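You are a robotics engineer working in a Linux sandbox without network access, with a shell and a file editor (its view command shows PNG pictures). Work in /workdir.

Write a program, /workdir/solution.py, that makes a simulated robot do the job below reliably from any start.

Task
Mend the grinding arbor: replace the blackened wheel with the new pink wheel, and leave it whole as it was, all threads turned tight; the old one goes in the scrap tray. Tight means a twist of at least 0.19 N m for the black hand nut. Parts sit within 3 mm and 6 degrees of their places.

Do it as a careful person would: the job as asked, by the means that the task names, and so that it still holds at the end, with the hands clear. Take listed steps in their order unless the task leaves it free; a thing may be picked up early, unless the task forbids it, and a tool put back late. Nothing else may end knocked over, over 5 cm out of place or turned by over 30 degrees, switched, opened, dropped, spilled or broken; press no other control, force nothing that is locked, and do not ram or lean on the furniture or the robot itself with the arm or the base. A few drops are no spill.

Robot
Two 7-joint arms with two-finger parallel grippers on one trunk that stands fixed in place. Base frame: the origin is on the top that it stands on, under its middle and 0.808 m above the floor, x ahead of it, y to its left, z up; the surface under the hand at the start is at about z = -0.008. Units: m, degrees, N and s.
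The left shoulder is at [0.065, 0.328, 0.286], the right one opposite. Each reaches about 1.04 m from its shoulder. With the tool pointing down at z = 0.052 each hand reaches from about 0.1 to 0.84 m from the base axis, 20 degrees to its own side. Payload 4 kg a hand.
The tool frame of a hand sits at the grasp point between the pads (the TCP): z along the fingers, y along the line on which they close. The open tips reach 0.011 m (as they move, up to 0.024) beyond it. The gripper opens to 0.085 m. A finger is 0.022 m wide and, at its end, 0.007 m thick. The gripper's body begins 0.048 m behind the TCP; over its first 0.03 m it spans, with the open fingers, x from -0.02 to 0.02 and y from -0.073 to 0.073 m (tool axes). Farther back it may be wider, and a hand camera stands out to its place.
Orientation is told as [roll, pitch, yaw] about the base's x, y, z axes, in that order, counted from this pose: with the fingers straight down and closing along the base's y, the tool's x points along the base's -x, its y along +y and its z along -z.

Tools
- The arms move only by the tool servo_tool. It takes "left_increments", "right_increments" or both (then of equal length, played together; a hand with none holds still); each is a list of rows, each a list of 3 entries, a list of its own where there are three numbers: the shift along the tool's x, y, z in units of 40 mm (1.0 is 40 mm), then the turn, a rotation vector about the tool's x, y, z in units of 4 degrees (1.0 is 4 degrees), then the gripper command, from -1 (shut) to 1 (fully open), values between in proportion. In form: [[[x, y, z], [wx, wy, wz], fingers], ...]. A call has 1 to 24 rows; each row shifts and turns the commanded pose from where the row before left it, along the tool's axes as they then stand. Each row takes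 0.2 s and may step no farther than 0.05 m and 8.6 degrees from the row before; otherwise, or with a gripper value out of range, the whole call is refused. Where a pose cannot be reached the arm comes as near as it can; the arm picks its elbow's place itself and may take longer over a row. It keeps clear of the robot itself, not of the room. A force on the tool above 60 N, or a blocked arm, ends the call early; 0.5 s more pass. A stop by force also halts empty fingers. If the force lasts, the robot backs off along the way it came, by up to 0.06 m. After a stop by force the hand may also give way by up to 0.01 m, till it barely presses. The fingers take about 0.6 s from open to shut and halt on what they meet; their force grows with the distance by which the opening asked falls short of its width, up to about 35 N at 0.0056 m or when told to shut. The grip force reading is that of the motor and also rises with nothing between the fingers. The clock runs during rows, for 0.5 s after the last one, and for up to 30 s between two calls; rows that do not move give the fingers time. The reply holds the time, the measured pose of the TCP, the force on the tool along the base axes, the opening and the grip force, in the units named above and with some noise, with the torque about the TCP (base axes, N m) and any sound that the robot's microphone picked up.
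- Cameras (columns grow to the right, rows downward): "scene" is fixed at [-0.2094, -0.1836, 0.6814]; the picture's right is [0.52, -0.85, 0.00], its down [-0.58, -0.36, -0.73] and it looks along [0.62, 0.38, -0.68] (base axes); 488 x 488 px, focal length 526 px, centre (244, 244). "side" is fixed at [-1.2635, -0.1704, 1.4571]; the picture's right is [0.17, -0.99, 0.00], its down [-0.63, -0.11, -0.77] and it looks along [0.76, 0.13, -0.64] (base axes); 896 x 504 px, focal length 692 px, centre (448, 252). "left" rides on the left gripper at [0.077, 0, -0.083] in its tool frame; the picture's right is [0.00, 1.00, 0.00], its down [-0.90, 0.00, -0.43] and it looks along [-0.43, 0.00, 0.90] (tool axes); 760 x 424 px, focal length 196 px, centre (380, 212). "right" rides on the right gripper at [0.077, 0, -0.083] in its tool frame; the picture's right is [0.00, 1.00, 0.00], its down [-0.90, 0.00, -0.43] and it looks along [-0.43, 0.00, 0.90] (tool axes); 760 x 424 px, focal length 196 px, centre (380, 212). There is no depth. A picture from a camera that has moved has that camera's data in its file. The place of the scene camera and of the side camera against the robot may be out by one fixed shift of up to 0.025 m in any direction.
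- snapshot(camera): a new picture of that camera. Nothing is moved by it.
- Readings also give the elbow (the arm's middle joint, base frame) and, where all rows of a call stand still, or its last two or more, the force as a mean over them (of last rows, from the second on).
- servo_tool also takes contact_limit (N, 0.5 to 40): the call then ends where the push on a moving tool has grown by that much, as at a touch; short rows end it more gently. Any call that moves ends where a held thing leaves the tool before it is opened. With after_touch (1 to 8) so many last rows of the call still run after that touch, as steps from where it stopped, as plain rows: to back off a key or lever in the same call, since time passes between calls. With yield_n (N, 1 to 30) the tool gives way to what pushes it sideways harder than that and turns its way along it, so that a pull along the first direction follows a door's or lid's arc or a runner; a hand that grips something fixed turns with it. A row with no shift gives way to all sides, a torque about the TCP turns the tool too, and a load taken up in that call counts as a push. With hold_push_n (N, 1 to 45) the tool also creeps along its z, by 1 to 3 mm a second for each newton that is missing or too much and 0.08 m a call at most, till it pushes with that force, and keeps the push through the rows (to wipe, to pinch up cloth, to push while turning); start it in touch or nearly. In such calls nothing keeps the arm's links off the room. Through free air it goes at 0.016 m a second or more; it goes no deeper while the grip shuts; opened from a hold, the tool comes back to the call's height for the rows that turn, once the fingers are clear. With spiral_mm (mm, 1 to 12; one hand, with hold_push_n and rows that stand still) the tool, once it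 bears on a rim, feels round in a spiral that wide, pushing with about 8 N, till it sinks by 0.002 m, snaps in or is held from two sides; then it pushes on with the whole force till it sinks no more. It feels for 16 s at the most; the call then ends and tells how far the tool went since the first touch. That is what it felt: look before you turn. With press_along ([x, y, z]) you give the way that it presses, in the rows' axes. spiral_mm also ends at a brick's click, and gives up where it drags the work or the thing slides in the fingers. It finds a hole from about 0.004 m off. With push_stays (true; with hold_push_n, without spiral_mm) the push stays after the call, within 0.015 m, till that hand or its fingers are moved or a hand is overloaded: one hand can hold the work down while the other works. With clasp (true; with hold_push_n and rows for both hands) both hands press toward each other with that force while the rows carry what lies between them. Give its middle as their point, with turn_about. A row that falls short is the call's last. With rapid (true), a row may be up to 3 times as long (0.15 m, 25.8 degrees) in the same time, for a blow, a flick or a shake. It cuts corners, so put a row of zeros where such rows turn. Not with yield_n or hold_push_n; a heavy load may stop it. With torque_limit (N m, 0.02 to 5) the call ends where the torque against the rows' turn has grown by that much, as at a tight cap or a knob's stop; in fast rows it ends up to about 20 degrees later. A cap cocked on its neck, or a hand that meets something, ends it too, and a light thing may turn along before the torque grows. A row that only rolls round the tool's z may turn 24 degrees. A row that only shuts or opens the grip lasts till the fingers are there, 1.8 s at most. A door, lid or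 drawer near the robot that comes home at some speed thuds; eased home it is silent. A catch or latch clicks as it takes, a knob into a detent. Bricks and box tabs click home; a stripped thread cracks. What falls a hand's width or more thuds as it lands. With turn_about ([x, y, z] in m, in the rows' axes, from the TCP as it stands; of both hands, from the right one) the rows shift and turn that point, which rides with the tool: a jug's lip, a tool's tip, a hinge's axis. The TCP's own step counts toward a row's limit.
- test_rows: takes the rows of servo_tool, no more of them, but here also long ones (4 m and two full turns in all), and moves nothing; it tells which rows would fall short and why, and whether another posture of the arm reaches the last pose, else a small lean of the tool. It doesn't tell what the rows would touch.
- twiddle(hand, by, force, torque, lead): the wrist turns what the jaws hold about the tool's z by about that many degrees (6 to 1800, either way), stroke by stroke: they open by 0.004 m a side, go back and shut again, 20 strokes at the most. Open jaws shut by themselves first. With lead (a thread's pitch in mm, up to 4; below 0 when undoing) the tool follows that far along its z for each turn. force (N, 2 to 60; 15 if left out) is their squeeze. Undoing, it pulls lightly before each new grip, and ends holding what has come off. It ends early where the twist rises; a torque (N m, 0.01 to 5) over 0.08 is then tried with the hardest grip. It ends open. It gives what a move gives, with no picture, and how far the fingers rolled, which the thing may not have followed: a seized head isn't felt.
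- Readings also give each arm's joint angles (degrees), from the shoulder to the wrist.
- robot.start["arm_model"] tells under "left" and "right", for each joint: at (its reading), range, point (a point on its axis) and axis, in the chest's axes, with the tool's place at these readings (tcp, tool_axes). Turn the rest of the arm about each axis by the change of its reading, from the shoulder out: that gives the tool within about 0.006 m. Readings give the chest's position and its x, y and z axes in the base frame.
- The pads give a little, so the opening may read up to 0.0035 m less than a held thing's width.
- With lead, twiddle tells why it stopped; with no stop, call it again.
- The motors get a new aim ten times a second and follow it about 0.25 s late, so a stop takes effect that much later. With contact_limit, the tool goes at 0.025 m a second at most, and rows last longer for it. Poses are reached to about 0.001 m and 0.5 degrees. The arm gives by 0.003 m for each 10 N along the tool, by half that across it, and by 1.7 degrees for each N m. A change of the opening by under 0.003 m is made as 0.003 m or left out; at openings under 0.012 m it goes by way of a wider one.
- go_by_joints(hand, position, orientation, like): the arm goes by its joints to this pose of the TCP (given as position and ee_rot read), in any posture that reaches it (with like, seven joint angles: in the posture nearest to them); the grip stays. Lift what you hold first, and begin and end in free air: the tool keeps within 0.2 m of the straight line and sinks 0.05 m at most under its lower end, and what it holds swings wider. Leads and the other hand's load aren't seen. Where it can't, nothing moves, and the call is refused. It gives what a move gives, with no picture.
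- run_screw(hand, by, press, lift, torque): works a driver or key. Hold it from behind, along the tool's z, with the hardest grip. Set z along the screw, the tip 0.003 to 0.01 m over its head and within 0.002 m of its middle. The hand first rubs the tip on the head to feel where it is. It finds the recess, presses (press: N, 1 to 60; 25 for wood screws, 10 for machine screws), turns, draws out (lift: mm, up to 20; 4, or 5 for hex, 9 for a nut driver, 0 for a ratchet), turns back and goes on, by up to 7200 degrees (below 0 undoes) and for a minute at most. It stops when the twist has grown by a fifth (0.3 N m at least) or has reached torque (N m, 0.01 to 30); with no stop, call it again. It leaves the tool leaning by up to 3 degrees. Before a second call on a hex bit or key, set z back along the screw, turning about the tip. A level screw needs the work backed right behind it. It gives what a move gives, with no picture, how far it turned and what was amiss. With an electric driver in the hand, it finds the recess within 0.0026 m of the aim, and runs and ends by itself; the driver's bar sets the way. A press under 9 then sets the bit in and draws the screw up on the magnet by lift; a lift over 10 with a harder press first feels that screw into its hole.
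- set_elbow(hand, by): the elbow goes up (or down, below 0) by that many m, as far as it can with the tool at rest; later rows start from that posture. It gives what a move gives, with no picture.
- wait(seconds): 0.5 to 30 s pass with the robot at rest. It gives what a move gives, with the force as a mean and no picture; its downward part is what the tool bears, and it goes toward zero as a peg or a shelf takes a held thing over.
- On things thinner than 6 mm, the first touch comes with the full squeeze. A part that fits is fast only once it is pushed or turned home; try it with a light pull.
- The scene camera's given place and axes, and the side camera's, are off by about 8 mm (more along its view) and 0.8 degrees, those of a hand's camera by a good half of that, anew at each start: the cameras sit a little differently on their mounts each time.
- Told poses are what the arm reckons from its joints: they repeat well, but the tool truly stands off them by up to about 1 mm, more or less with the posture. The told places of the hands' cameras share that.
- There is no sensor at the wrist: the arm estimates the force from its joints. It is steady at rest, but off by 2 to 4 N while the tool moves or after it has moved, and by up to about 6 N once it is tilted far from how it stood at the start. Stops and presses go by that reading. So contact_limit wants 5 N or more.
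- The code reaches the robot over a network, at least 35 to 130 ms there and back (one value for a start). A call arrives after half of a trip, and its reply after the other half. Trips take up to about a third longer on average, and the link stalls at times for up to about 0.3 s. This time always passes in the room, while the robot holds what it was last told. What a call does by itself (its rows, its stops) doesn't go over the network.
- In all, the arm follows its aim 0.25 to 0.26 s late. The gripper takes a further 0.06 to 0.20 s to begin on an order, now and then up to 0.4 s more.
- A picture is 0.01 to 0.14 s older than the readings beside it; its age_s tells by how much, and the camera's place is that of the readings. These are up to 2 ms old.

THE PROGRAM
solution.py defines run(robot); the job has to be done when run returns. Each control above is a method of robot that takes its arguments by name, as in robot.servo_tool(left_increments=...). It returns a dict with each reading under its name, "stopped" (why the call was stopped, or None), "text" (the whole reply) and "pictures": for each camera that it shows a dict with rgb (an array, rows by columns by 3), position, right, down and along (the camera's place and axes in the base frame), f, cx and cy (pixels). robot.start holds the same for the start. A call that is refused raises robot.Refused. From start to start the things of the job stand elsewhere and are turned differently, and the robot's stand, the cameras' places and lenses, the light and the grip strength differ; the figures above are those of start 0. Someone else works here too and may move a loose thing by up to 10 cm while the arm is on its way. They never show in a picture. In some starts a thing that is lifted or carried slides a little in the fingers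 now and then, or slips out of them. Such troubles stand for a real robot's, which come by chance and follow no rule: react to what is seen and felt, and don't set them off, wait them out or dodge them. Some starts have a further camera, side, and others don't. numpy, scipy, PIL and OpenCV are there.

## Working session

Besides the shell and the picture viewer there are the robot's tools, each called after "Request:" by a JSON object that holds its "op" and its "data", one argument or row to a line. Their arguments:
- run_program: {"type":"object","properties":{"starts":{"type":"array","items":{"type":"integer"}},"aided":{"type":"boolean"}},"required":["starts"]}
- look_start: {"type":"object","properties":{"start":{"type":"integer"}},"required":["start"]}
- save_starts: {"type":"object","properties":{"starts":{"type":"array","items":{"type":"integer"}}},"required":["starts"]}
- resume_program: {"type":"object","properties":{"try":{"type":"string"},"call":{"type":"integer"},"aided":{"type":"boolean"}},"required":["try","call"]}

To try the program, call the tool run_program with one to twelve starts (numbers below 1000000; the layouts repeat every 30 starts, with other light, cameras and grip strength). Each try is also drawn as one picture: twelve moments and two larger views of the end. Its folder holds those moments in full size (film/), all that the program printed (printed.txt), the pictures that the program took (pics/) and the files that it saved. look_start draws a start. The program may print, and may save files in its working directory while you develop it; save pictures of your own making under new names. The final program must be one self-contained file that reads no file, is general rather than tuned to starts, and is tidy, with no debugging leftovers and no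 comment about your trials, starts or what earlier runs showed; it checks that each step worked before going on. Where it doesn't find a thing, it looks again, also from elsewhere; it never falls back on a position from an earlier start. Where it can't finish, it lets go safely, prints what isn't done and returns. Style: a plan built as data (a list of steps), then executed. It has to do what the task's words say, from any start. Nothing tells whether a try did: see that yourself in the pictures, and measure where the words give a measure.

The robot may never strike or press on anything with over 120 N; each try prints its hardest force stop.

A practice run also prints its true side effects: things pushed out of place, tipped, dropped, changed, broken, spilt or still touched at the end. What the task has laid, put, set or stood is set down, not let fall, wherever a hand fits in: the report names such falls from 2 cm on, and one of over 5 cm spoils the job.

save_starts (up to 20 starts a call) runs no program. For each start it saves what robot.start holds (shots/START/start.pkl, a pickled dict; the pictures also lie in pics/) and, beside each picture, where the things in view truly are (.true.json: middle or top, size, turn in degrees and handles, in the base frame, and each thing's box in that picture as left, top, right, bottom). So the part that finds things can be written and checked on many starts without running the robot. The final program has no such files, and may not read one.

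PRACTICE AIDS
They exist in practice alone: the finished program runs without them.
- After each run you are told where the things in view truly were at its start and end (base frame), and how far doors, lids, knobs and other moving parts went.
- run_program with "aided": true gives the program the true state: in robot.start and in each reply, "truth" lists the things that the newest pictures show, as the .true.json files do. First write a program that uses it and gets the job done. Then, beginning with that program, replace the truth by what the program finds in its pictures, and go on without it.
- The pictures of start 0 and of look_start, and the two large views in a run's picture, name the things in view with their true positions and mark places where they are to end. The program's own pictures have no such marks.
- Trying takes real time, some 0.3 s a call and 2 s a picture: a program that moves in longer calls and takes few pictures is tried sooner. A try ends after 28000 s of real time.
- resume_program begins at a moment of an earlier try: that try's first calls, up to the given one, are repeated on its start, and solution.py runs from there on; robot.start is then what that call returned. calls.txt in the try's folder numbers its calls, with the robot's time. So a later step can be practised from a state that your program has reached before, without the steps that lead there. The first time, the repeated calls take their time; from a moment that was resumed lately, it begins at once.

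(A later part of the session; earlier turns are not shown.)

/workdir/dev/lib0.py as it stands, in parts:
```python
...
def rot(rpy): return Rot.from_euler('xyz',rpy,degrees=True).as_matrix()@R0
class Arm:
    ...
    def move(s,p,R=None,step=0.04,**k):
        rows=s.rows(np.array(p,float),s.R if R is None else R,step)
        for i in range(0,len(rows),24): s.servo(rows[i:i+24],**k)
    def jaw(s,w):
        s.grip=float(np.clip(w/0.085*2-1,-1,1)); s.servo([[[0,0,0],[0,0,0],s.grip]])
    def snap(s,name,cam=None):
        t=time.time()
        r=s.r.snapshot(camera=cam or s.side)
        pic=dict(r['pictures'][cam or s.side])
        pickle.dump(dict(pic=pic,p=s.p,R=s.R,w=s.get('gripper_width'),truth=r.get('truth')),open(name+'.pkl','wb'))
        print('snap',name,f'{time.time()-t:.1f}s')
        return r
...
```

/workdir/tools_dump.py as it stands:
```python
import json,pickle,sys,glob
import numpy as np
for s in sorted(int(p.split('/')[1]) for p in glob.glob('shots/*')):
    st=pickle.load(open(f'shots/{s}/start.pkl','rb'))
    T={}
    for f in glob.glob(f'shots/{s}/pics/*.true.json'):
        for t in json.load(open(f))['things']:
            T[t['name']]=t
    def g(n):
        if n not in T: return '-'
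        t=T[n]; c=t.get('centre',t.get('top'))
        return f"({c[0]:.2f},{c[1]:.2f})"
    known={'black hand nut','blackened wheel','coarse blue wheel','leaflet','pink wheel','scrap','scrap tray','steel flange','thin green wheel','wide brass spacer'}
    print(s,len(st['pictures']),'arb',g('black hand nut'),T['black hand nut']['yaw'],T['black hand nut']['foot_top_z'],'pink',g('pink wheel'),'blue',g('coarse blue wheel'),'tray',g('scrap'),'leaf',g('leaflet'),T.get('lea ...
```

```bash
cd /workdir; d=$(ls -d runs/* | tail -1); cut -c1-600 $d/printed.txt
```

```text
servo 7 {} 0.8s t 2.0 p [0.3493 0.1512 0.1917] r [ 0.1 -0.1 40.1] F [0.7 1.4 1.3] T [-0.17  0.19  0.11] w 0.0853 0.0 q [156.2 -26.  108.8 117.   29.5  57.8  77.7] None
wait t 3.1 p [0.3496 0.1516 0.192 ] r [-0.2  0.  40. ] F [1.  1.7 1.2] T [-0.2   0.23  0.08] w 0.0853 0.0 q [155.7 -26.  108.5 117.2  29.5  57.6  78. ] None
wait t 4.2 p [0.3496 0.1516 0.1919] r [-0.1  0.  40. ] F [1.  1.6 1. ] T [-0.18  0.2   0.1 ] w 0.0853 0.0 q [155.7 -26.  108.5 117.1  29.5  57.6  78. ] None
wait t 5.3 p [0.3496 0.1516 0.1919] r [-0.1  0.  40. ] F [1.  1.7 1.1] T [-0.19  0.23  0.1 ] w 0.0853 0.0 q [155.7 -26.  108.5 117.1  29.5  57.6  78. ] None
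servo 1 {} 0.5s t 6.1 p [0.3496 0.1516 0.1919] r [-0.1  0.  40. ] F [1.  1.7 1.1] T [-0.2   0.23  0.1 ] w 0.0853 0.1 q [155.7 -26.  108.5 117.2  29.5  57.6  78. ] None
servo 1 {} 0.4s t 6.9 p [0.3496 0.1516 0.1919] r [-0.1  0.  40. ] F [1.  1.6 1.2] T [-0.17  0.25  0.08] w 0.0853 0.1 q [155.7 -26.  108.5 117.1  29.5  57.6  78. ] None
servo 1 {} 0.4s t 7.7 p [0.3496 0.1516 0.1919] r [-0.1  0.  40. ] F [1.  1.7 1.2] T [-0.18  0.23  0.09] w 0.0853 0.2 q [155.7 -26.  108.5 117.2  29.5  57.6  78. ] None
servo 1 {} 0.4s t 8.5 p [0.3499 0.1508 0.1918] r [-0.1  0.  40. ] F [0.8 1.2 1.3] T [-0.2   0.19  0.13] w 0.0853 0.3 q [155.9 -26.1 108.6 117.   29.6  57.7  77.9] None
servo 1 {} 0.4s t 9.3 p [0.3497 0.1511 0.1918] r [-0.1  0.  40. ] F [0.8 1.3 1.1] T [-0.18  0.18  0.12] w 0.0853 0.0 q [155.8 -26.  108.6 117.1  29.5  57.6  77.9] None
servo 1 {} 1.9s t 10.1 p [0.3491 0.1506 0.1919] r [-0.2  0.  40. ] F [0.3 2.  1.3] T [-0.24  0.18  0.08] w 0.0853 0.1 q [155.9 -26.  108.5 117.1  29.5  57.6  77.8] None
servo 1 {} 0.4s t 10.9 p [0.3492 0.1507 0.1919] r [-0.1  0.  40. ] F [0.3 2.  1.4] T [-0.27  0.16  0.11] w 0.0853 0.1 q [155.9 -26.  108.5 117.1  29.5  57.6  77.8] None
servo 1 {} 0.4s t 11.7 p [0.3492 0.1507 0.1919] r [-0.1  0.  40. ] F [0.3 2.  1.3] T [-0.27  0.15  0.11] w 0.0853 0.1 q [155.9 -26.  108.5 117.1  29.5  57.6  77.8] None
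servo 1 {} 0.4s t 12.5 p [0.3492 0.1507 0.1919] r [-0.1  0.  40. ] F [0.3 2.  1.3] T [-0.26  0.17  0.1 ] w 0.0853 0.1 q [155.9 -26.  108.5 117.1  29.5  57.6  77.8] None
servo 1 {} 0.3s t 13.3 p [0.3492 0.1507 0.1919] r [-0.1  0.  40. ] F [0.3 2.  1.3] T [-0.25  0.15  0.12] w 0.0853 0.0 q [155.9 -26.  108.5 117.1  29.5  57.6  77.8] None
servo 1 {} 0.4s t 14.1 p [0.3492 0.1507 0.1919] r [-0.1  0.  40. ] F [0.3 2.  1.3] T [-0.27  0.16  0.08] w 0.0853 0.0 q [155.9 -26.  108.5 117.1  29.5  57.6  77.8] None
servo 1 {} 0.4s t 14.9 p [0.3487 0.1504 0.1919] r [-0.6  0.  40. ] F [0.1 2.1 0.8] T [-0.26  0.03  0.04] w 0.0853 0.1 q [155.3 -25.7 108.1 117.6  29.4  56.9  77.9] None
servo 1 {} 0.4s t 15.8 p [0.3486 0.1503 0.1918] r [-0.6  0.1 40. ] F [0.  2.2 0.8] T [-0.3   0.05  0.05] w 0.0853 0.0 q [155.3 -25.8 108.1 117.6  29.4  56.9  77.9] None
servo 1 {} 0.5s t 16.9 p [0.3486 0.1503 0.1917] r [-0.6  0.1 40. ] F [0.  2.  0.8] T [-0.26  0.04  0.04] w 0.0505 0.2 q [155.3 -25.8 108.1 117.6  29.4  56.9  77.9] None
servo 2 {} 0.6s t 18.1 p [0.3494 0.1508 0.1428] r [-0.3 -0.1 39.9] F [1.3 0.8 1.8] T [-0.14  0.55  0.08] w 0.0505 0.0 q [162.4 -30.4 116.2 121.8  36.6  49.6  71.8] None
servo 3 {} 0.5s t 19.3 p [0.3512 0.1507 0.1176] r [ 0.3  0.  39.9] F [1.4 0.6 0.5] T [-0.23  0.38  0.12] w 0.0505 0.1 q [166.3 -33.1 121.  122.9  40.2  46.6  69.1] None
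snap n0 0.5s
servo 1 {} 1.2s t 21.1 p [0.3506 0.1516 0.118 ] r [ 0.4 -0.1 40. ] F [-0.9  2.8  1.3] T [-0.13  0.28  0.22] w 0.0353 34.4 q [166.2 -33.  120.9 122.9  40.1  46.7  69.1] None
snap n1 0.5s
wait t 22.3 p [0.3506 0.1516 0.118 ] r [ 0.4 -0.1 40. ] F [-0.9  2.7  1.4] T [-0.13  0.3   0.24] w 0.0353 34.7 q [166.2 -33.  120.9 122.9  40.1  46.7  69.1] None
twiddle 53.35895776748657 t 84.9 p [0.3494 0.1506 0.1211] r [ -0.1  -0.6 -90.3] F [ 0.7  0.4 -0.2] T [-0.16  0.17  0.25] w 0.0533 0.0 q [ 172.1  -27.1  132.4  123.2   29.8   41.4 -149.2] None
     ['fingers rolled: -770.0', 'strokes: 5']
dict_keys(['stopped', 'text', 'clock', 'left_position', 'left_ee_rot', 'left_wrist_force', 'left_mean force', 'left_wrist_torque', 'left_gripper_width', 'left_grasp_force', 'left_joint angles', 'left_elbow', 'right_position', 'right_ee_rot', 'right_wrist_force', 'right_mean force', 'right_wrist_torque', 'right_gripper_width', 'right_grasp_force', 'right_joint angles', 'right_elbow', 'chest position', 'chest axes', 'fingers rolled', 'strokes', 'truth', 'pictures'])
snap n20 0.6s
[{'name': 'black hand nut', 'centre': [0.35, 0.151, 0.104], 'size': [0.036, 0.036, 0.016], 'yaw': -83.0, 'tilt': 0, 'foot_top_z': [0.096, 0.112]}]
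twiddle 60.14814615249634 t 157.1 p [0.3491 0.1508 0.1244] r [  0.8  -0.7 -80.4] F [1.1 1.  0.1] T [-0.35  0.28  0.11] w 0.0533 0.1 q [ 172.8  -25.6  133.5  123.7   29.    40.6 -158.5] None
     ['fingers rolled: -730.0', 'strokes: 5']
dict_keys(['stopped', 'text', 'clock', 'left_position', 'left_ee_rot', 'left_wrist_force', 'left_mean force', 'left_wrist_torque', 'left_gripper_width', 'left_grasp_force', 'left_joint angles', 'left_elbow', 'right_position', 'right_ee_rot', 'right_wrist_force', 'right_mean force', 'right_wrist_torque', 'right_gripper_width', 'right_grasp_force', 'right_joint angles', 'right_elbow', 'chest position', 'chest axes', 'fingers rolled', 'strokes', 'truth', 'pictures'])
snap n21 0.6s
[{'name': 'black hand nut', 'centre': [0.35, 0.151, 0.108], 'size': [0.036, 0.036, 0.016], 'yaw': -72.0, 'tilt': 0, 'foot_top_z': [0.1, 0.116]}]
twiddle 57.50159192085266 t 227.7 p [0.3491 0.1508 0.1332] r [  0.3  -0.2 -80.3] F [ 2.   1.2 -0.6] T [-0.27  0.47 -0.01] w 0.0353 34.8 q [ 171.5  -25.3  131.6  122.5   27.9   43.3 -157.8] it has come off its thread and is still held
     ['fingers rolled: -720.0', 'strokes: 5', 'stopped: it has come off its thread and is still held']
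dict_keys(['stopped', 'text', 'clock', 'left_position', 'left_ee_rot', 'left_wrist_force', 'left_wrist_torque', 'left_gripper_width', 'left_grasp_force', 'left_joint angles', 'left_elbow', 'right_position', 'right_ee_rot', 'right_wrist_force', 'right_wrist_torque', 'right_gripper_width', 'right_grasp_force', 'right_joint angles', 'right_elbow', 'chest position', 'chest axes', 'fingers rolled', 'strokes', 'truth', 'pictures'])
snap n22 0.6s
[{'name': 'black hand nut', 'centre': [0.35, 0.151, 0.117], 'size': [0.036, 0.036, 0.016], 'yaw': -72.0, 'tilt': 1, 'foot_top_z': [0.108, 0.125]}]
servo 16 {'contact_limit': 10} 1.5s t 229.2 p [0.3503 0.1521 0.1478] r [ -0.2  -0.2 -53.6] F [ 0.8  0.2 -1.3] T [-0.31  0.32  0.05] w 0.0353 34.6 q [ 175.3  -21.2  138.7  120.8   19.6   44.5 -175.2] None
     ['left hand out of reach, approached as far as the arm can: row 4 (row 4: joint 1, 7 at its end (1 is at the shoulder); short by 0.001 m and 3.0 degrees)']
snap n3 0.5s
```

```bash
cd /workdir; cat runs/004_start0/calls.txt | tail -5; cat dev/lib0.py > solution.py; cat >> solution.py <<'E'
def tip(w): return 0.0105+np.sqrt(0.05715**2-(w/2-0.0049)**2)-0.043
def run(robot):
    c=np.array([0.35,0.151]); z0=-0.008
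    a=Arm(robot,'left'); a.grip=-1; R=rot([0,0,40])
    a.last=robot.wait(seconds=0.5)
    P=lambda xy,z: np.array([xy[0],xy[1],z0+z])
    def tr(r,n): print('   TRUTH',[(t['centre'],t['tilt']) for t in r['truth'] if n in t['name']])
    a.move(P(c,0.2),step=0.02); a.move(P(c,0.2),R); tr(a.snap('hold_nut'),'nut')
    spots={'nut':(0.33,0.28),'flange':(0.40,0.27),'green':(0.36,0.37),'spacer':(0.47,0.22),'blackened':(0.219,-0.072)}
    parts={'nut':(0.036,0.1005,0.016),'flange':(0.042,0.088,0.012),'green':(0.056,0.076,0.012),'spacer':(0.036,0.062,0.014),'blackened':(0.056,0.042,0.02)}
    for n,(d,zb,h) in parts.items():
        if n!='nut':
            a.jaw(d+0.016)
            a.move(P(c,0.17),R); a.snap('stack_'+n)
            a.move(P(c,zb+0.003+tip(d)),R,step=0.02)
            a.snap('pre_'+n)
            a.jaw(0); tr(a.snap('grip_'+n),n)
            a.move(a.p+[0,0,0.135-zb],step=0.01,contact_limit=15); tr(a.snap('hold_'+n),n)
        s=spots[n]
        a.move(P(s,0.17),R)
        a.move(P(s,tip(d)+0.02),R)
        a.move(P(s,tip(d)-0.005),R,step=0.002,contact_limit=6); tr(a.snap('down_'+n),n)
        a.jaw(d+0.016); tr(a.snap('open_'+n),n)
        a.move(P(s,0.07),R); a.snap('table_'+n)
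        a.move(P(s,0.17),R)
    a.move(P(c,0.17),R); a.snap('bare0')
    a.move(P(c,0.11),R); a.snap('bare1')
    a.move(P(c,0.17),R)
    a.move(P((0.479,0.352),0.17),R);a.move(P((0.479,0.352),0.07),R); a.snap('table_pink')
    a.move(P((0.479,0.352),0.17),R)
E
```

```text
28 157.2 s snapshot
29 227.7 s twiddle
30 227.8 s snapshot
31 229.2 s servo_tool
32 229.3 s snapshot
```

Request:
{"op": "resume_program", "data": {
  "try": "004_start0",
  "call": 30,
  "aided": true
}}

```text
start 0: the program ran to its end; ended at 349 s after 110 calls; force stops 0; side effects: none; picture: runs/005_start0/film.png
truly, at the start (base frame, m): pink wheel middle [0.479, 0.352, 0.002], turned 48.0 degrees; thin green wheel middle [0.35, 0.151, 0.074], turned -133.0 degrees; steel flange middle [0.35, 0.151, 0.086], turned -133.0 degrees; black hand nut middle [0.35, 0.151, 0.101], turned -133.0 degrees; blackened wheel middle [0.35, 0.151, 0.044], turned -133.0 degrees; scrap top [0.219, -0.072, -0.004], turned -136.0 degrees; leaflet middle [0.496, -0.113, 0.125], turned -132.0 degrees; coarse blue wheel middle [0.577, 0.309, 0.0], turned -133.0 degrees; scrap tray middle [0.219, -0.072, 0.007], turned -136.0 degrees
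truly, at the end (base frame, m): pink wheel middle [0.479, 0.352, 0.002], turned 48.0 degrees; thin green wheel middle [0.35, 0.151, 0.074], turned 158.0 degrees; steel flange middle [0.35, 0.151, 0.086], turned 103.0 degrees; black hand nut middle [0.324, 0.288, 0.0], turned 37.0 degrees; blackened wheel middle [0.35, 0.151, 0.044], turned -133.0 degrees; scrap top [0.219, -0.072, -0.004], turned -136.0 degrees; coarse blue wheel middle [0.577, 0.309, 0.0], turned -133.0 degrees; leaflet middle [0.496, -0.113, 0.125], turned -132.0 degrees; scrap tray middle [0.219, -0.072, 0.007], turned -136.0 degrees
l got"]
snap down_blackened 0.9s
   TRUTH [([0.35, 0.151, 0.044], 0)]
servo 1 {} 3.1s t 336.3 p [0.3453 0.2194 0.0276] r [-8.4 -0.5 40.3] F [ 8.   8.5 -3.7] T [-0.33  0.75  0.7 ] w 0.0719 0.1 q [ 159.9  -41.   134.7  141.5  -88.   -23.5 -146.3] None
snap open_blackened 0.6s
   TRUTH [([0.35, 0.151, 0.044], 0)]
servo 8 {} 2.4s t 337.7 p [0.3459 0.2211 0.0376] r [-1.3 -8.2 45.8] F [ 0.4  1.4 -0.2] T [-0.19  0.2   0.04] w 0.0728 0.1 q [ 168.2  -41.8  129.1  137.8 -100.8  -39.6 -150.3] stopped in row 3 (left hand): the arm was blocked (hand on something outside); the commanded pose is now the measured one
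     ['stops so far: 1', 'stopped in row 3 (left hand): the arm was blocked (hand on something outside); the commanded pose is now the measured one']
snap table_blackened 0.6s
servo 9 {} 2.3s t 339.2 p [0.3363 0.2165 0.075 ] r [  4.2 -15.7  48. ] F [1.7 1.1 0.7] T [-0.22  0.35  0.09] w 0.0728 0.0 q [ 172.2  -42.9  117.4  133.2 -112.8  -58.9 -152.8] stopped in row 3 (left hand): the arm was blocked (hand on something outside); the commanded pose is now the measured one
     ['stops so far: 2', 'stopped in row 3 (left hand): the arm was blocked (hand on something outside); the commanded pose is now the measured one']
servo 3 {} 1.5s t 340.4 p [0.3487 0.1499 0.1614] r [ 0.2 -0.5 39.4] F [0.8 0.9 0.7] T [-0.38  0.46  0.09] w 0.0728 0.0 q [ 155.9  -44.7   93.3  120.1 -130.   -67.4 -125.5] None
     ['stops so far: 2']
snap bare0 0.6s
servo 2 {} 0.7s t 341.6 p [0.3494 0.1506 0.1013] r [ 0.4  0.1 39.9] F [0.5 0.7 0.6] T [-0.29  0.26  0.03] w 0.0728 0.2 q [ 160.3  -49.2  102.7  124.4 -121.4  -59.8 -131.1] None
     ['stops so far: 2']
snap bare1 0.5s
servo 2 {} 0.6s t 342.8 p [0.3501 0.152  0.1625] r [-0.3  0.1 40. ] F [2.2 0.5 0. ] T [-0.22  0.52  0.03] w 0.0728 0.0 q [ 154.5  -44.6   92.8  120.3 -130.3  -66.8 -125. ] None
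     ['stops so far: 2']
servo 6 {} 1.4s t 345.3 p [0.4794 0.3511 0.1619] r [-0.2  0.1 40. ] F [-0.6  0.2 -0.4] T [-0.17  0.32  0.2 ] w 0.0728 0.1 q [ 128.5  -56.2   92.5  105.9 -122.4  -79.   -90.4] None
     ['stops so far: 2']
servo 3 {} 1.0s t 347.2 p [0.479  0.3535 0.0634] r [ 0.  -0.2 40. ] F [0.5 0.6 1.9] T [-0.2   0.28  0.04] w 0.0728 0.1 q [ 131.4  -64.1  102.4  112.2 -110.5  -70.   -97.2] None
     ['stops so far: 2']
snap table_pink 0.6s
servo 3 {} 1.2s t 349.3 p [0.4792 0.352  0.1599] r [ 0.1 -0.2 40.1] F [1.  0.3 0.6] T [-0.26  0.34  0.03] w 0.0728 0.0 q [ 128.7  -56.1   92.8  106.3 -122.1  -78.8  -90.9] None
     ['stops so far: 2']
```

```bash
cd /workdir; d=$(ls -d runs/* | tail -1); echo $d; grep -v '^snap' $d/printed.txt | sed -e 's/ q \[[^]]*\]//' -e 's/ T \[[^]]*\]//' | grep -B1 -E "TRUTH|contact_limit|^  " | grep -v '^--' | cut -c1-250 
```

```text
runs/005_start0
servo 16 {} 2.0s t 231.7 p [0.3502 0.152  0.1922] r [ -0.3  -0.5 -45.7] F [-0.1  1.   0. ] w 0.0353 34.9 None
     ['left hand out of reach, approached as far as the arm can: row 5 (row 5: joint 1, 7 at its end (1 is at the shoulder); short by 0.001 m and 3.0 degrees)']
   TRUTH [([0.351, 0.152, 0.176], 1)]
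servo 11 {} 1.0s t 232.7 p [0.349  0.16   0.1925] r [ -0.4  -0.9 -42. ] F [ 1.6  0.7 -0.8] w 0.0353 35.0 None
     ['left hand out of reach, approached as far as the arm can: row 1 (row 1: joint 1, 7 at its end (1 is at the shoulder); short by 0.004 m and 4.0 degrees)']
servo 11 {} 0.9s t 233.4 p [0.3486 0.163  0.1899] r [ -0.7  -0.8 -40.7] F [0.9 1.1 0.7] w 0.0353 34.8 None
     ['left hand out of reach, approached as far as the arm can: row 1 (row 1: joint 1, 7 at its end (1 is at the shoulder); short by 0.014 m and 6.0 degrees)']
servo 24 {'contact_limit': 6} 6.3s t 239.0 p [0.3461 0.1947 0.1614] r [ -3.7  -1.4 -27.1] F [ 0.9  1.6 -0.2] w 0.0353 34.8 None
servo 24 {'contact_limit': 6} 6.5s t 244.6 p [0.3436 0.2228 0.1284] r [ -6.6  -1.1 -12.6] F [ 0.9  0.2 -1.5] w 0.0353 34.7 None
servo 24 {'contact_limit': 6} 6.7s t 250.0 p [0.3431 0.246  0.0893] r [-8.4  0.7  2.4] F [ 1.3 -0.2 -0.1] w 0.0353 34.6 None
servo 24 {'contact_limit': 6} 6.1s t 255.3 p [0.3433 0.2672 0.0457] r [-8.4  3.  19.4] F [1.4 1.  0.1] w 0.0353 35.3 None
servo 12 {'contact_limit': 6} 3.6s t 258.5 p [0.343  0.2775 0.0234] r [-7.9  4.4 28.3] F [ 0.4  1.7 -0.6] w 0.0353 34.7 None
   TRUTH [([0.344, 0.275, 0.007], 8)]
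servo 1 {} 0.9s t 259.8 p [0.3433 0.2775 0.0236] r [-7.4  4.4 28.3] F [0.5 1.6 0.1] w 0.0524 0.0 None
   TRUTH [([0.342, 0.277, 0.0], 0)]
servo 2 {} 0.5s t 260.8 p [0.3424 0.2772 0.0244] r [-7.4  4.4 28.8] F [-0.1  1.5  0.5] w 0.0524 0.1 None
     ['left hand out of reach, approached as far as the arm can: row 1 (row 1: joint 3, 7 at its end (1 is at the shoulder); short by 0.02 m and 7.0 degrees)']
servo 4 {} 0.6s t 261.8 p [0.341  0.2777 0.0285] r [-7.9  3.9 29.3] F [1.2 1.8 0.4] w 0.0524 0.0 None
     ['left hand out of reach, approached as far as the arm can: row 1 (row 1: joint 3, 7 at its end (1 is at the shoulder); short by 0.03 m and 3.0 degrees)']
servo 5 {} 0.5s t 263.6 p [0.3407 0.2742 0.0322] r [-7.9  3.9 29.3] F [0.7 1.7 0.3] w 0.058 0.0 None
     ['left hand out of reach, approached as far as the arm can: row 1 (row 1: joint 1, 3, 7 at its end (1 is at the shoulder); short by 0.032 m and 3.0 degrees)']
servo 8 {} 0.6s t 264.6 p [0.3404 0.2698 0.0339] r [-8.2  3.5 29.7] F [1.7 0.9 0.6] w 0.0583 0.1 None
     ['left hand out of reach, approached as far as the arm can: row 1 (row 1: joint 1, 3, 7 at its end (1 is at the shoulder); short by 0.014 m and 2.0 degrees)']
servo 1 {} 1.0s t 266.1 p [0.3405 0.2703 0.0332] r [-8.2  3.5 29.7] F [ 1.7  0.7 -0.8] w 0.0 28.6 None
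   TRUTH [([0.35, 0.151, 0.086], 0)]
servo 5 {'contact_limit': 15} 0.9s t 267.4 p [0.3395 0.2706 0.0419] r [-8.7  3.5 29.7] F [ 1.2  0.7 -0.3] w 0.0 28.4 None
     ['left hand out of reach, approached as far as the arm can: row 2 (row 2: joint 1, 3, 7 at its end (1 is at the shoulder); short by 0.011 m and 1.0 degrees)']
   TRUTH [([0.35, 0.151, 0.086], 0)]
servo 4 {} 0.6s t 268.4 p [0.3405 0.2713 0.0446] r [-9.   3.1 30.1] F [0.9 0.7 1.3] w 0.0 28.1 None
     ['left hand out of reach, approached as far as the arm can: row 1 (row 1: joint 3, 7 at its end (1 is at the shoulder); short by 0.031 m and 3.0 degrees)']
servo 2 {} 0.6s t 269.1 p [0.3424 0.2711 0.0427] r [-9.   3.1 30.5] F [0.5 0.5 0.3] w 0.0 27.9 None
     ['left hand out of reach, approached as far as the arm can: row 1 (row 1: joint 1, 3, 7 at its end (1 is at the shoulder); short by 0.028 m and 6.0 degrees)']
servo 24 {'contact_limit': 6} 2.8s t 272.3 p [0.354  0.2719 0.032 ] r [-8.5  2.1 32.6] F [1.2 0.6 0.8] w 0.0 27.7 stopped in row 13 (left hand): the force on the tool changed by as much as was asked; the commanded pose now lies on the row's line, as 
     ["stopped in row 13 (left hand): the force on the tool changed by as much as was asked; the commanded pose now lies on the row's line, as far along as the tool got"]
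servo 10 {'contact_limit': 6} 1.4s t 273.4 p [0.3542 0.2721 0.032 ] r [-8.5  2.1 32.7] F [1.8 0.8 1.6] w 0.0 28.4 stopped in row 2 (left hand): the force on the tool changed by as much as was asked; the commanded pose now lies on the row's line, as f
     ["stopped in row 2 (left hand): the force on the tool changed by as much as was asked; the commanded pose now lies on the row's line, as far along as the tool got"]
   TRUTH [([0.35, 0.151, 0.086], 0)]
servo 1 {} 1.2s t 274.7 p [0.3542 0.2722 0.0318] r [-8.5  2.  32.7] F [0.9 0.7 0.9] w 0.058 0.1 None
   TRUTH [([0.35, 0.151, 0.086], 0)]
servo 2 {} 0.7s t 275.6 p [0.3543 0.2723 0.0318] r [-8.5  2.  32.7] F [0.8 0.7 0.8] w 0.058 0.2 None
     ['left hand out of reach, approached as far as the arm can: row 1 (row 1: joint 1, 3, 7 at its end (1 is at the shoulder); short by 0.027 m and 6.0 degrees)']
servo 4 {} 0.6s t 276.5 p [0.3557 0.2722 0.0339] r [-8.5  2.  32.7] F [0.1 0.4 0. ] w 0.058 0.0 None
     ['left hand out of reach, approached as far as the arm can: row 1 (row 1: joint 1, 3, 7 at its end (1 is at the shoulder); short by 0.033 m and 3.0 degrees)']
servo 5 {} 0.5s t 278.5 p [0.3547 0.2708 0.0353] r [-9.   2.  33.2] F [0.8 1.5 1.1] w 0.0719 0.0 None
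     ['left hand out of reach, approached as far as the arm can: row 1 (row 1: joint 1, 3, 7 at its end (1 is at the shoulder); short by 0.033 m and 2.0 degrees)']
servo 7 {} 0.5s t 279.4 p [0.3542 0.2692 0.0355] r [-9.   2.  33.2] F [0.6 1.2 1.4] w 0.0719 0.1 None
     ['left hand out of reach, approached as far as the arm can: row 1 (row 1: joint 1, 3, 7 at its end (1 is at the shoulder); short by 0.018 m and 2.0 degrees)']
servo 1 {} 0.8s t 281.0 p [0.3542 0.2692 0.0355] r [-9.   2.  33.2] F [0.6 1.2 1.4] w 0.0 27.9 None
   TRUTH [([0.35, 0.151, 0.074], 0)]
servo 6 {'contact_limit': 15} 0.6s t 281.9 p [0.3537 0.2693 0.0389] r [-9.   2.  33.2] F [0.  2.  0.2] w 0.0 27.9 None
     ['left hand out of reach, approached as far as the arm can: row 1 (row 1: joint 1, 3, 7 at its end (1 is at the shoulder); short by 0.007 m and 0.0 degrees)']
   TRUTH [([0.35, 0.151, 0.074], 0)]
servo 4 {} 0.6s t 282.8 p [0.3542 0.2728 0.0416] r [-9.1  1.5 33.2] F [1.1 0.7 0.7] w 0.0 28.0 None
     ['left hand out of reach, approached as far as the arm can: row 1 (row 1: joint 1, 3, 7 at its end (1 is at the shoulder); short by 0.036 m and 3.0 degrees)']
servo 3 {} 0.6s t 283.6 p [0.3531 0.2844 0.0392] r [-9.   1.4 34. ] F [0.3 0.4 0. ] w 0.0 27.1 None
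     ['left hand out of reach, approached as far as the arm can: row 1 (row 1: joint 3, 7 at its end (1 is at the shoulder); short by 0.021 m and 3.0 degrees)']
servo 24 {'contact_limit': 6} 4.3s t 289.0 p [0.3535 0.3256 0.0194] r [-6.4  0.5 36.5] F [1.1 0.7 1.5] w 0.0 28.0 None
servo 22 {'contact_limit': 6} 1.5s t 291.0 p [0.3539 0.3335 0.0158] r [-5.9 -0.1 37.6] F [1.9 1.4 0.8] w 0.0 27.3 stopped in row 7 (left hand): the force on the tool changed by as much as was asked; the commanded pose now lies on the row's line, as f
     ["stopped in row 7 (left hand): the force on the tool changed by as much as was asked; the commanded pose now lies on the row's line, as far along as the tool got"]
   TRUTH [([0.35, 0.151, 0.074], 0)]
servo 1 {} 0.8s t 292.5 p [0.3539 0.3334 0.0157] r [-6.   0.  37.6] F [0.7 1.2 0.5] w 0.0725 0.0 None
   TRUTH [([0.35, 0.151, 0.074], 0)]
servo 2 {} 0.5s t 293.4 p [0.3539 0.3358 0.0181] r [-6.   0.  37.5] F [1.3 0.7 0.5] w 0.0725 0.0 None
     ['left hand out of reach, approached as far as the arm can: row 1 (row 1: joint 3, 7 at its end (1 is at the shoulder); short by 0.027 m and 3.0 degrees)']
servo 4 {} 0.5s t 294.3 p [0.3525 0.3376 0.0228] r [-6.5 -0.4 37.6] F [1.3 0.2 0.1] w 0.0725 0.1 None
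     ['left hand out of reach, approached as far as the arm can: row 1 (row 1: joint 3, 7 at its end (1 is at the shoulder); short by 0.032 m and 2.0 degrees)']
servo 6 {} 0.5s t 296.3 p [0.3519 0.3299 0.0272] r [-6.5 -0.4 37.5] F [-0.2  0.4  0.1] w 0.0524 0.1 None
     ['left hand out of reach, approached as far as the arm can: row 1 (row 1: joint 3, 7 at its end (1 is at the shoulder); short by 0.03 m and 1.0 degrees)']
servo 10 {} 0.5s t 297.2 p [0.3517 0.3204 0.0285] r [-6.8 -0.4 37.9] F [0.8 1.2 0.5] w 0.0524 0.2 None
     ['left hand out of reach, approached as far as the arm can: row 1 (row 1: joint 3, 7 at its end (1 is at the shoulder); short by 0.01 m and 1.0 degrees)']
servo 1 {} 0.7s t 298.5 p [0.3509 0.3203 0.0285] r [-6.8 -0.4 37.9] F [0.9 1.  0.5] w 0.0 26.5 None
   TRUTH [([0.35, 0.151, 0.061], 0)]
servo 8 {'contact_limit': 15} 0.8s t 299.8 p [0.3503 0.3209 0.0359] r [-7.3 -0.8 38. ] F [1.  1.1 1. ] w 0.0 27.2 None
     ['left hand out of reach, approached as far as the arm can: row 2 (row 2: joint 3, 7 at its end (1 is at the shoulder); short by 0.011 m and 1.0 degrees)']
   TRUTH [([0.35, 0.151, 0.061], 0)]
servo 6 {} 0.5s t 300.7 p [0.3519 0.3193 0.0382] r [-7.8 -0.8 37.9] F [1.  1.4 0.4] w 0.0 26.1 None
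     ['left hand out of reach, approached as far as the arm can: row 1 (row 1: joint 3, 7 at its end (1 is at the shoulder); short by 0.03 m and 2.0 degrees)']
servo 4 {} 0.5s t 301.5 p [0.3579 0.3128 0.0358] r [-7.8 -0.7 38. ] F [1.8 1.7 0.5] w 0.0 26.8 None
     ['left hand out of reach, approached as far as the arm can: row 1 (row 1: joint 3, 7 at its end (1 is at the shoulder); short by 0.03 m and 2.0 degrees)']
servo 24 {'contact_limit': 6} 1.1s t 303.3 p [0.3648 0.3066 0.0325] r [-7.9 -1.2 38. ] F [1.1 1.7 1.2] w 0.0 27.2 None
     ['left hand out of reach, approached as far as the arm can: row 6 (row 6: joint 3, 7 at its end (1 is at the shoulder); short by 0.003 m and 1.0 degrees)']
servo 24 {'contact_limit': 6} 1.1s t 305.1 p [0.371  0.3006 0.0293] r [-8.4 -1.1 38. ] F [1.2 2.  1. ] w 0.0 26.6 None
     ['left hand out of reach, approached as far as the arm can: row 6 (row 6: joint 3, 7 at its end (1 is at the shoulder); short by 0.004 m and 1.0 degrees)']
servo 24 {'contact_limit': 6} 1.2s t 306.7 p [0.3762 0.2963 0.0281] r [-8.4 -1.2 38. ] F [-0.3  2.2  1. ] w 0.0 26.8 None
     ['left hand out of reach, approached as far as the arm can: row 5 (row 5: joint 3, 7 at its end (1 is at the shoulder); short by 0.003 m and 1.0 degrees)']
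servo 2 {'contact_limit': 6} 0.7s t 307.7 p [0.3787 0.2935 0.0266] r [-8.3 -1.1 38. ] F [0.3 2.1 0.7] w 0.0 26.7 None
   TRUTH [([0.35, 0.151, 0.061], 0)]
servo 1 {} 1.0s t 309.7 p [0.3788 0.2935 0.0278] r [-8.4 -1.2 38.4] F [0.6 1.3 0.9] w 0.0524 0.1 None
   TRUTH [([0.35, 0.151, 0.061], 0)]
servo 4 {} 0.8s t 311.4 p [0.3786 0.2935 0.0263] r [-8.3 -1.1 38.4] F [0.7 1.1 0.9] w 0.0524 0.0 None
     ['left hand out of reach, approached as far as the arm can: row 1 (row 1: joint 3, 7 at its end (1 is at the shoulder); short by 0.031 m and 3.0 degrees)']
servo 5 {} 0.5s t 312.3 p [0.3797 0.2919 0.0286] r [-8.9 -1.6 38.4] F [0.1 1.1 0.6] w 0.0524 0.1 None
     ['left hand out of reach, approached as far as the arm can: row 1 (row 1: joint 3, 7 at its end (1 is at the shoulder); short by 0.033 m and 2.0 degrees)']
servo 5 {} 0.5s t 314.1 p [0.3781 0.2884 0.0316] r [-8.9 -1.6 38.4] F [1.5 0.6 0.4] w 0.0725 0.1 None
     ['left hand out of reach, approached as far as the arm can: row 1 (row 1: joint 1, 3, 7 at its end (1 is at the shoulder); short by 0.035 m and 2.0 degrees)']
servo 8 {} 0.5s t 315.0 p [0.3758 0.2793 0.0314] r [-8.9 -1.7 38.4] F [0.9 1.3 1.4] w 0.0725 0.1 None
     ['left hand out of reach, approached as far as the arm can: row 1 (row 1: joint 1, 3, 7 at its end (1 is at the shoulder); short by 0.008 m and 1.0 degrees)']
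servo 1 {} 0.8s t 316.6 p [0.3757 0.2794 0.0312] r [-8.9 -1.6 38.4] F [1.1 1.4 1.3] w 0.0 28.3 None
   TRUTH [([0.35, 0.151, 0.044], 0)]
servo 10 {'contact_limit': 15} 0.6s t 317.5 p [0.3747 0.2783 0.0348] r [-9.  -2.1 38.4] F [0.4 2.4 0.7] w 0.0 28.5 None
     ['left hand out of reach, approached as far as the arm can: row 1 (row 1: joint 1, 3, 7 at its end (1 is at the shoulder); short by 0.006 m and 0.0 degrees)']
   TRUTH [([0.35, 0.151, 0.044], 0)]
servo 11 {} 0.6s t 318.4 p [0.3741 0.2777 0.0357] r [-9.4 -1.6 38.4] F [0.7 2.4 1. ] w 0.0 28.1 None
     ['left hand out of reach, approached as far as the arm can: row 1 (row 1: joint 1, 3, 7 at its end (1 is at the shoulder); short by 0.035 m and 1.0 degrees)']
servo 10 {} 0.6s t 319.2 p [0.3728 0.277  0.0356] r [-9.4 -1.6 38.4] F [1.1 2.  1.1] w 0.0 28.4 None
     ['left hand out of reach, approached as far as the arm can: row 1 (row 1: joint 1, 3, 7 at its end (1 is at the shoulder); short by 0.037 m and 1.0 degrees)']
servo 24 {'contact_limit': 6} 0.8s t 320.4 p [0.3716 0.2747 0.0357] r [-9.4 -1.6 38.4] F [1.4 1.5 1.1] w 0.0 28.2 None
     ['left hand out of reach, approached as far as the arm can: row 3 (row 3: joint 1, 3 at its end (1 is at the shoulder); short by 0.004 m and 0.0 degrees)']
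servo 24 {'contact_limit': 6} 1.7s t 323.2 p [0.3621 0.258  0.0331] r [-9.9 -1.  38.4] F [1.8 1.2 0.3] w 0.0 28.0 None
     ['left hand out of reach, approached as far as the arm can: row 11 (row 11: joint 1, 7 at its end (1 is at the shoulder); short by 0.003 m and 1.0 degrees)']
servo 24 {'contact_limit': 6} 1.7s t 325.6 p [0.3543 0.2434 0.0311] r [-9.9 -1.  38.4] F [ 1.2  1.2 -0.3] w 0.0 28.1 None
     ['left hand out of reach, approached as far as the arm can: row 9 (row 9: joint 1, 7 at its end (1 is at the shoulder); short by 0.003 m and 1.0 degrees)']
servo 24 {'contact_limit': 6} 4.8s t 329.9 p [0.3414 0.2163 0.0303] r [-9.5 -1.1 38.9] F [0.4 2.8 0.6] w 0.0 28.2 stopped in row 18 (left hand): the force on the tool changed by as much as was asked; the commanded pose now lies on the row's line, as 
     ["stopped in row 18 (left hand): the force on the tool changed by as much as was asked; the commanded pose now lies on the row's line, as far along as the tool got"]
servo 24 {'contact_limit': 6} 3.4s t 331.1 p [0.3416 0.216  0.0312] r [-9.3 -1.2 39.1] F [1.4 1.9 1. ] w 0.0 28.2 stopped in row 3 (left hand): the force on the tool changed by as much as was asked; the commanded pose now lies on the row's line, as f
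     ["stopped in row 3 (left hand): the force on the tool changed by as much as was asked; the commanded pose now lies on the row's line, as far along as the tool got"]
servo 24 {'contact_limit': 6} 3.3s t 332.3 p [0.3414 0.2156 0.0304] r [-9.4 -0.5 39. ] F [1.  1.  0.5] w 0.0 28.5 stopped in row 3 (left hand): the force on the tool changed by as much as was asked; the commanded pose now lies on the row's line, as f
     ["stopped in row 3 (left hand): the force on the tool changed by as much as was asked; the commanded pose now lies on the row's line, as far along as the tool got"]
servo 24 {'contact_limit': 6} 3.2s t 333.5 p [0.3416 0.2159 0.0309] r [-9.  -0.9 38.9] F [0.6 1.9 1. ] w 0.0 28.0 stopped in row 3 (left hand): the force on the tool changed by as much as was asked; the commanded pose now lies on the row's line, as f
     ["stopped in row 3 (left hand): the force on the tool changed by as much as was asked; the commanded pose now lies on the row's line, as far along as the tool got"]
servo 24 {'contact_limit': 6} 3.8s t 334.8 p [0.3415 0.2158 0.0309] r [-9.1 -0.8 39. ] F [0.9 2.6 1. ] w 0.0 27.8 stopped in row 4 (left hand): the force on the tool changed by as much as was asked; the commanded pose now lies on the row's line, as f
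     ["stopped in row 4 (left hand): the force on the tool changed by as much as was asked; the commanded pose now lies on the row's line, as far along as the tool got"]
   TRUTH [([0.35, 0.151, 0.044], 0)]
servo 1 {} 3.1s t 336.3 p [0.3453 0.2194 0.0276] r [-8.4 -0.5 40.3] F [ 8.   8.5 -3.7] w 0.0719 0.1 None
   TRUTH [([0.35, 0.151, 0.044], 0)]
servo 8 {} 2.4s t 337.7 p [0.3459 0.2211 0.0376] r [-1.3 -8.2 45.8] F [ 0.4  1.4 -0.2] w 0.0728 0.1 stopped in row 3 (left hand): the arm was blocked (hand on something outside); the commanded pose is now the measured one
     ['stops so far: 1', 'stopped in row 3 (left hand): the arm was blocked (hand on something outside); the commanded pose is now the measured one']
servo 9 {} 2.3s t 339.2 p [0.3363 0.2165 0.075 ] r [  4.2 -15.7  48. ] F [1.7 1.1 0.7] w 0.0728 0.0 stopped in row 3 (left hand): the arm was blocked (hand on something outside); the commanded pose is now the measured one
     ['stops so far: 2', 'stopped in row 3 (left hand): the arm was blocked (hand on something outside); the commanded pose is now the measured one']
servo 3 {} 1.5s t 340.4 p [0.3487 0.1499 0.1614] r [ 0.2 -0.5 39.4] F [0.8 0.9 0.7] w 0.0728 0.0 None
     ['stops so far: 2']
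servo 2 {} 0.7s t 341.6 p [0.3494 0.1506 0.1013] r [ 0.4  0.1 39.9] F [0.5 0.7 0.6] w 0.0728 0.2 None
     ['stops so far: 2']
servo 2 {} 0.6s t 342.8 p [0.3501 0.152  0.1625] r [-0.3  0.1 40. ] F [2.2 0.5 0. ] w 0.0728 0.0 None
     ['stops so far: 2']
servo 6 {} 1.4s t 345.3 p [0.4794 0.3511 0.1619] r [-0.2  0.1 40. ] F [-0.6  0.2 -0.4] w 0.0728 0.1 None
     ['stops so far: 2']
servo 3 {} 1.0s t 347.2 p [0.479  0.3535 0.0634] r [ 0.  -0.2 40. ] F [0.5 0.6 1.9] w 0.0728 0.1 None
     ['stops so far: 2']
servo 3 {} 1.2s t 349.3 p [0.4792 0.352  0.1599] r [ 0.1 -0.2 40.1] F [1.  0.3 0.6] w 0.0728 0.0 None
     ['stops so far: 2']
```

```bash
cd /workdir
python3 - <<'E'
import pickle,numpy as np
np.set_printoptions(suppress=True,linewidth=200,precision=0)
for s in list(range(0,34)):
    st=pickle.load(open(f'shots/{s}/start.pkl','rb'))
    print(s,np.array(st['left_joint angles']),np.array(st['right_joint angles']),[round(x,2) for x in st['left_position']+st['right_position']])
E
python3 - <<'E'
from PIL import Image
W=Image.new('RGB',(1800,1200))
for i,s in enumerate([10,19,20,29]):
    im=Image.open(f'/workdir/shots/{s}/pics/000_side.png').crop((168,40,768,440)).resize((900,600),Image.BICUBIC)
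    W.paste(im,((i%2)*900,(i//2)*600))
W.save('/tmp/a.png')
E
```

```text
0 [110. -38.  75. 100.  37.  91. 141.] [ 48.  21.   1.  73.  -0.  86. 134.] [0.4, 0.37, 0.32, 0.38, 0.01, 0.35]
1 [  7.  13. -21.  84.   5.  84. 152.] [-38.  41. -84.  81.  40.  93. 139.] [0.43, 0.17, 0.35, 0.5, -0.29, 0.32]
2 [  7.  12. -19.  86.   4.  83. 154.] [  2.  16. -31.  82.   8.  85. 148.] [0.42, 0.19, 0.35, 0.43, -0.16, 0.36]
3 [-35.  25. -83.  85.  25.  92. 134.] [-11.  14. -41.  84.   9.  85. 150.] [0.41, 0.21, 0.37, 0.42, -0.19, 0.36]
4 [118. -32.  70.  99.  30.  92. 130.] [ 20.  10. -21.  87.   4.  83. 139.] [0.37, 0.27, 0.35, 0.36, -0.1, 0.35]
5 [ 18.  11. -24.  84.   4.  86. 138.] [-44.  17. -78.  88.  17.  88. 145.] [0.36, 0.1, 0.37, 0.39, -0.24, 0.37]
6 [   9.   12.   39.   79.   -7.   92. -151.] [ 41.  19.  -5.  83.   2.  78. 134.] [0.42, 0.47, 0.4, 0.38, -0.02, 0.31]
7 [  -0.   23.   38.   84.  -14.   78. -141.] [ 48.  26.  -2.  80.   1.  74. 129.] [0.47, 0.52, 0.3, 0.37, 0.04, 0.27]
8 [ 19.   1. -12.  92.   0.  86. 149.] [ -7.  18. -43.  86.  13.  80. 143.] [0.34, 0.17, 0.38, 0.43, -0.16, 0.33]
9 [-37.  31. -75.  85.  30.  87. 143.] [ -1.  19. -38.  84.  12.  81. 142.] [0.47, 0.27, 0.33, 0.44, -0.14, 0.32]
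10 [ -2.  17. -36.  80.  10.  86. 146.] [-33.  19. -71.  87.  18.  86. 142.] [0.43, 0.16, 0.36, 0.41, -0.21, 0.36]
11 [-27.  19. -66.  84.  18.  88. 141.] [-25.  24. -53.  82.  19.  83. 152.] [0.42, 0.2, 0.37, 0.48, -0.25, 0.33]
12 [-35.  27. -83.  87.  27.  90. 132.] [ 11.   5. -24.  86.   2.  89. 145.] [0.41, 0.21, 0.36, 0.35, -0.14, 0.39]
13 [-18.  22. -60.  88.  19.  81. 137.] [ 14.   6. -23.  85.   2.  89. 143.] [0.43, 0.17, 0.32, 0.35, -0.13, 0.39]
14 [ -7.  15. -38.  88.   9.  80. 149.] [-40.  32. -81.  80.  31.  94. 143.] [0.42, 0.18, 0.33, 0.46, -0.28, 0.36]
15 [ -8.  12. -34.  95.   7.  75. 153.] [ 37.  10.  -1.  79.   0.  90. 142.] [0.41, 0.2, 0.31, 0.36, -0.09, 0.39]
16 [ 13.   8. -26.  84.   4.  88. 141.] [119. -29.  71.  93.  28.  96. 133.] [0.36, 0.12, 0.38, 0.37, -0.27, 0.38]
17 [-45.  41. -82.  85.  40.  89. 143.] [ 15.   9. -24.  85.   4.  87. 140.] [0.49, 0.34, 0.3, 0.36, -0.12, 0.38]
18 [-42.  34. -96.  95.  34.  89. 124.] [ 36.  14.  -7.  80.   2.  86. 137.] [0.4, 0.23, 0.33, 0.37, -0.06, 0.36]
19 [116. -39.  75.  95.  38.  95. 139.] [ 44.  19.  -2.  81.   1.  79. 134.] [0.42, 0.35, 0.34, 0.38, -0.01, 0.31]
20 [126. -33.  73.  93.  31.  96. 128.] [ 40.  18.  -5.  88.   2.  74. 135.] [0.39, 0.25, 0.37, 0.37, -0.03, 0.29]
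21 [ 28.  -2.  -0.  95.   0.  87. 152.] [  1.  22. -39.  87.  14.  75. 139.] [0.32, 0.19, 0.38, 0.44, -0.13, 0.29]
22 [-48.  29. -84.  83.  29.  93. 147.] [ 19.  10. -20.  88.   3.  83. 140.] [0.45, 0.31, 0.37, 0.36, -0.11, 0.36]
23 [-14.  22. -55.  89.  18.  78. 138.] [ -1.  21. -41.  85.  14.  78. 140.] [0.43, 0.16, 0.3, 0.44, -0.13, 0.31]
24 [  6.  19. -31.  80.  10.  84. 143.] [-23.  33. -63.  83.  29.  82. 140.] [0.44, 0.13, 0.34, 0.5, -0.22, 0.29]
25 [  2.  17. -33.  81.   9.  85. 146.] [ -2.  20. -39.  86.  12.  79. 142.] [0.43, 0.15, 0.35, 0.44, -0.15, 0.31]
26 [ -16.    3.   20.   88.   -1.   89. -144.] [ 52.  27.   1.  73.  -1.  80. 129.] [0.34, 0.52, 0.39, 0.37, 0.06, 0.29]
27 [  7.  12. -19.  86.   4.  83. 154.] [-22.  22. -66.  82.  21.  88. 136.] [0.42, 0.18, 0.35, 0.43, -0.18, 0.36]
28 [ 97. -20.  68. 100.  18.  88. 149.] [ 26.  24. -13.  64.   5.  93. 142.] [0.35, 0.3, 0.36, 0.46, -0.06, 0.38]
29 [-24.  20. -63.  88.  18.  82. 140.] [ -4.  18. -40.  86.  11.  80. 144.] [0.42, 0.19, 0.33, 0.43, -0.16, 0.33]
30 [  26.   19.   58.   93.  -16.   77. -146.] [ 43.  20.  -3.  85.   1.  75. 134.] [0.45, 0.44, 0.3, 0.38, -0.01, 0.29]
31 [ 12.   8. -27.  85.   4.  88. 141.] [-24.  17. -58.  91.  15.  80. 144.] [0.36, 0.12, 0.38, 0.41, -0.2, 0.33]
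32 [ -8.  14. -39.  83.   9.  86. 149.] [-25.  16. -60.  81.  13.  91. 147.] [0.42, 0.19, 0.37, 0.41, -0.2, 0.39]
33 [ 27.  -1.  -2.  93.   0.  88. 152.] [ -5.  17. -40.  87.  11.  79. 145.] [0.33, 0.18, 0.39, 0.43, -0.16, 0.32]
```

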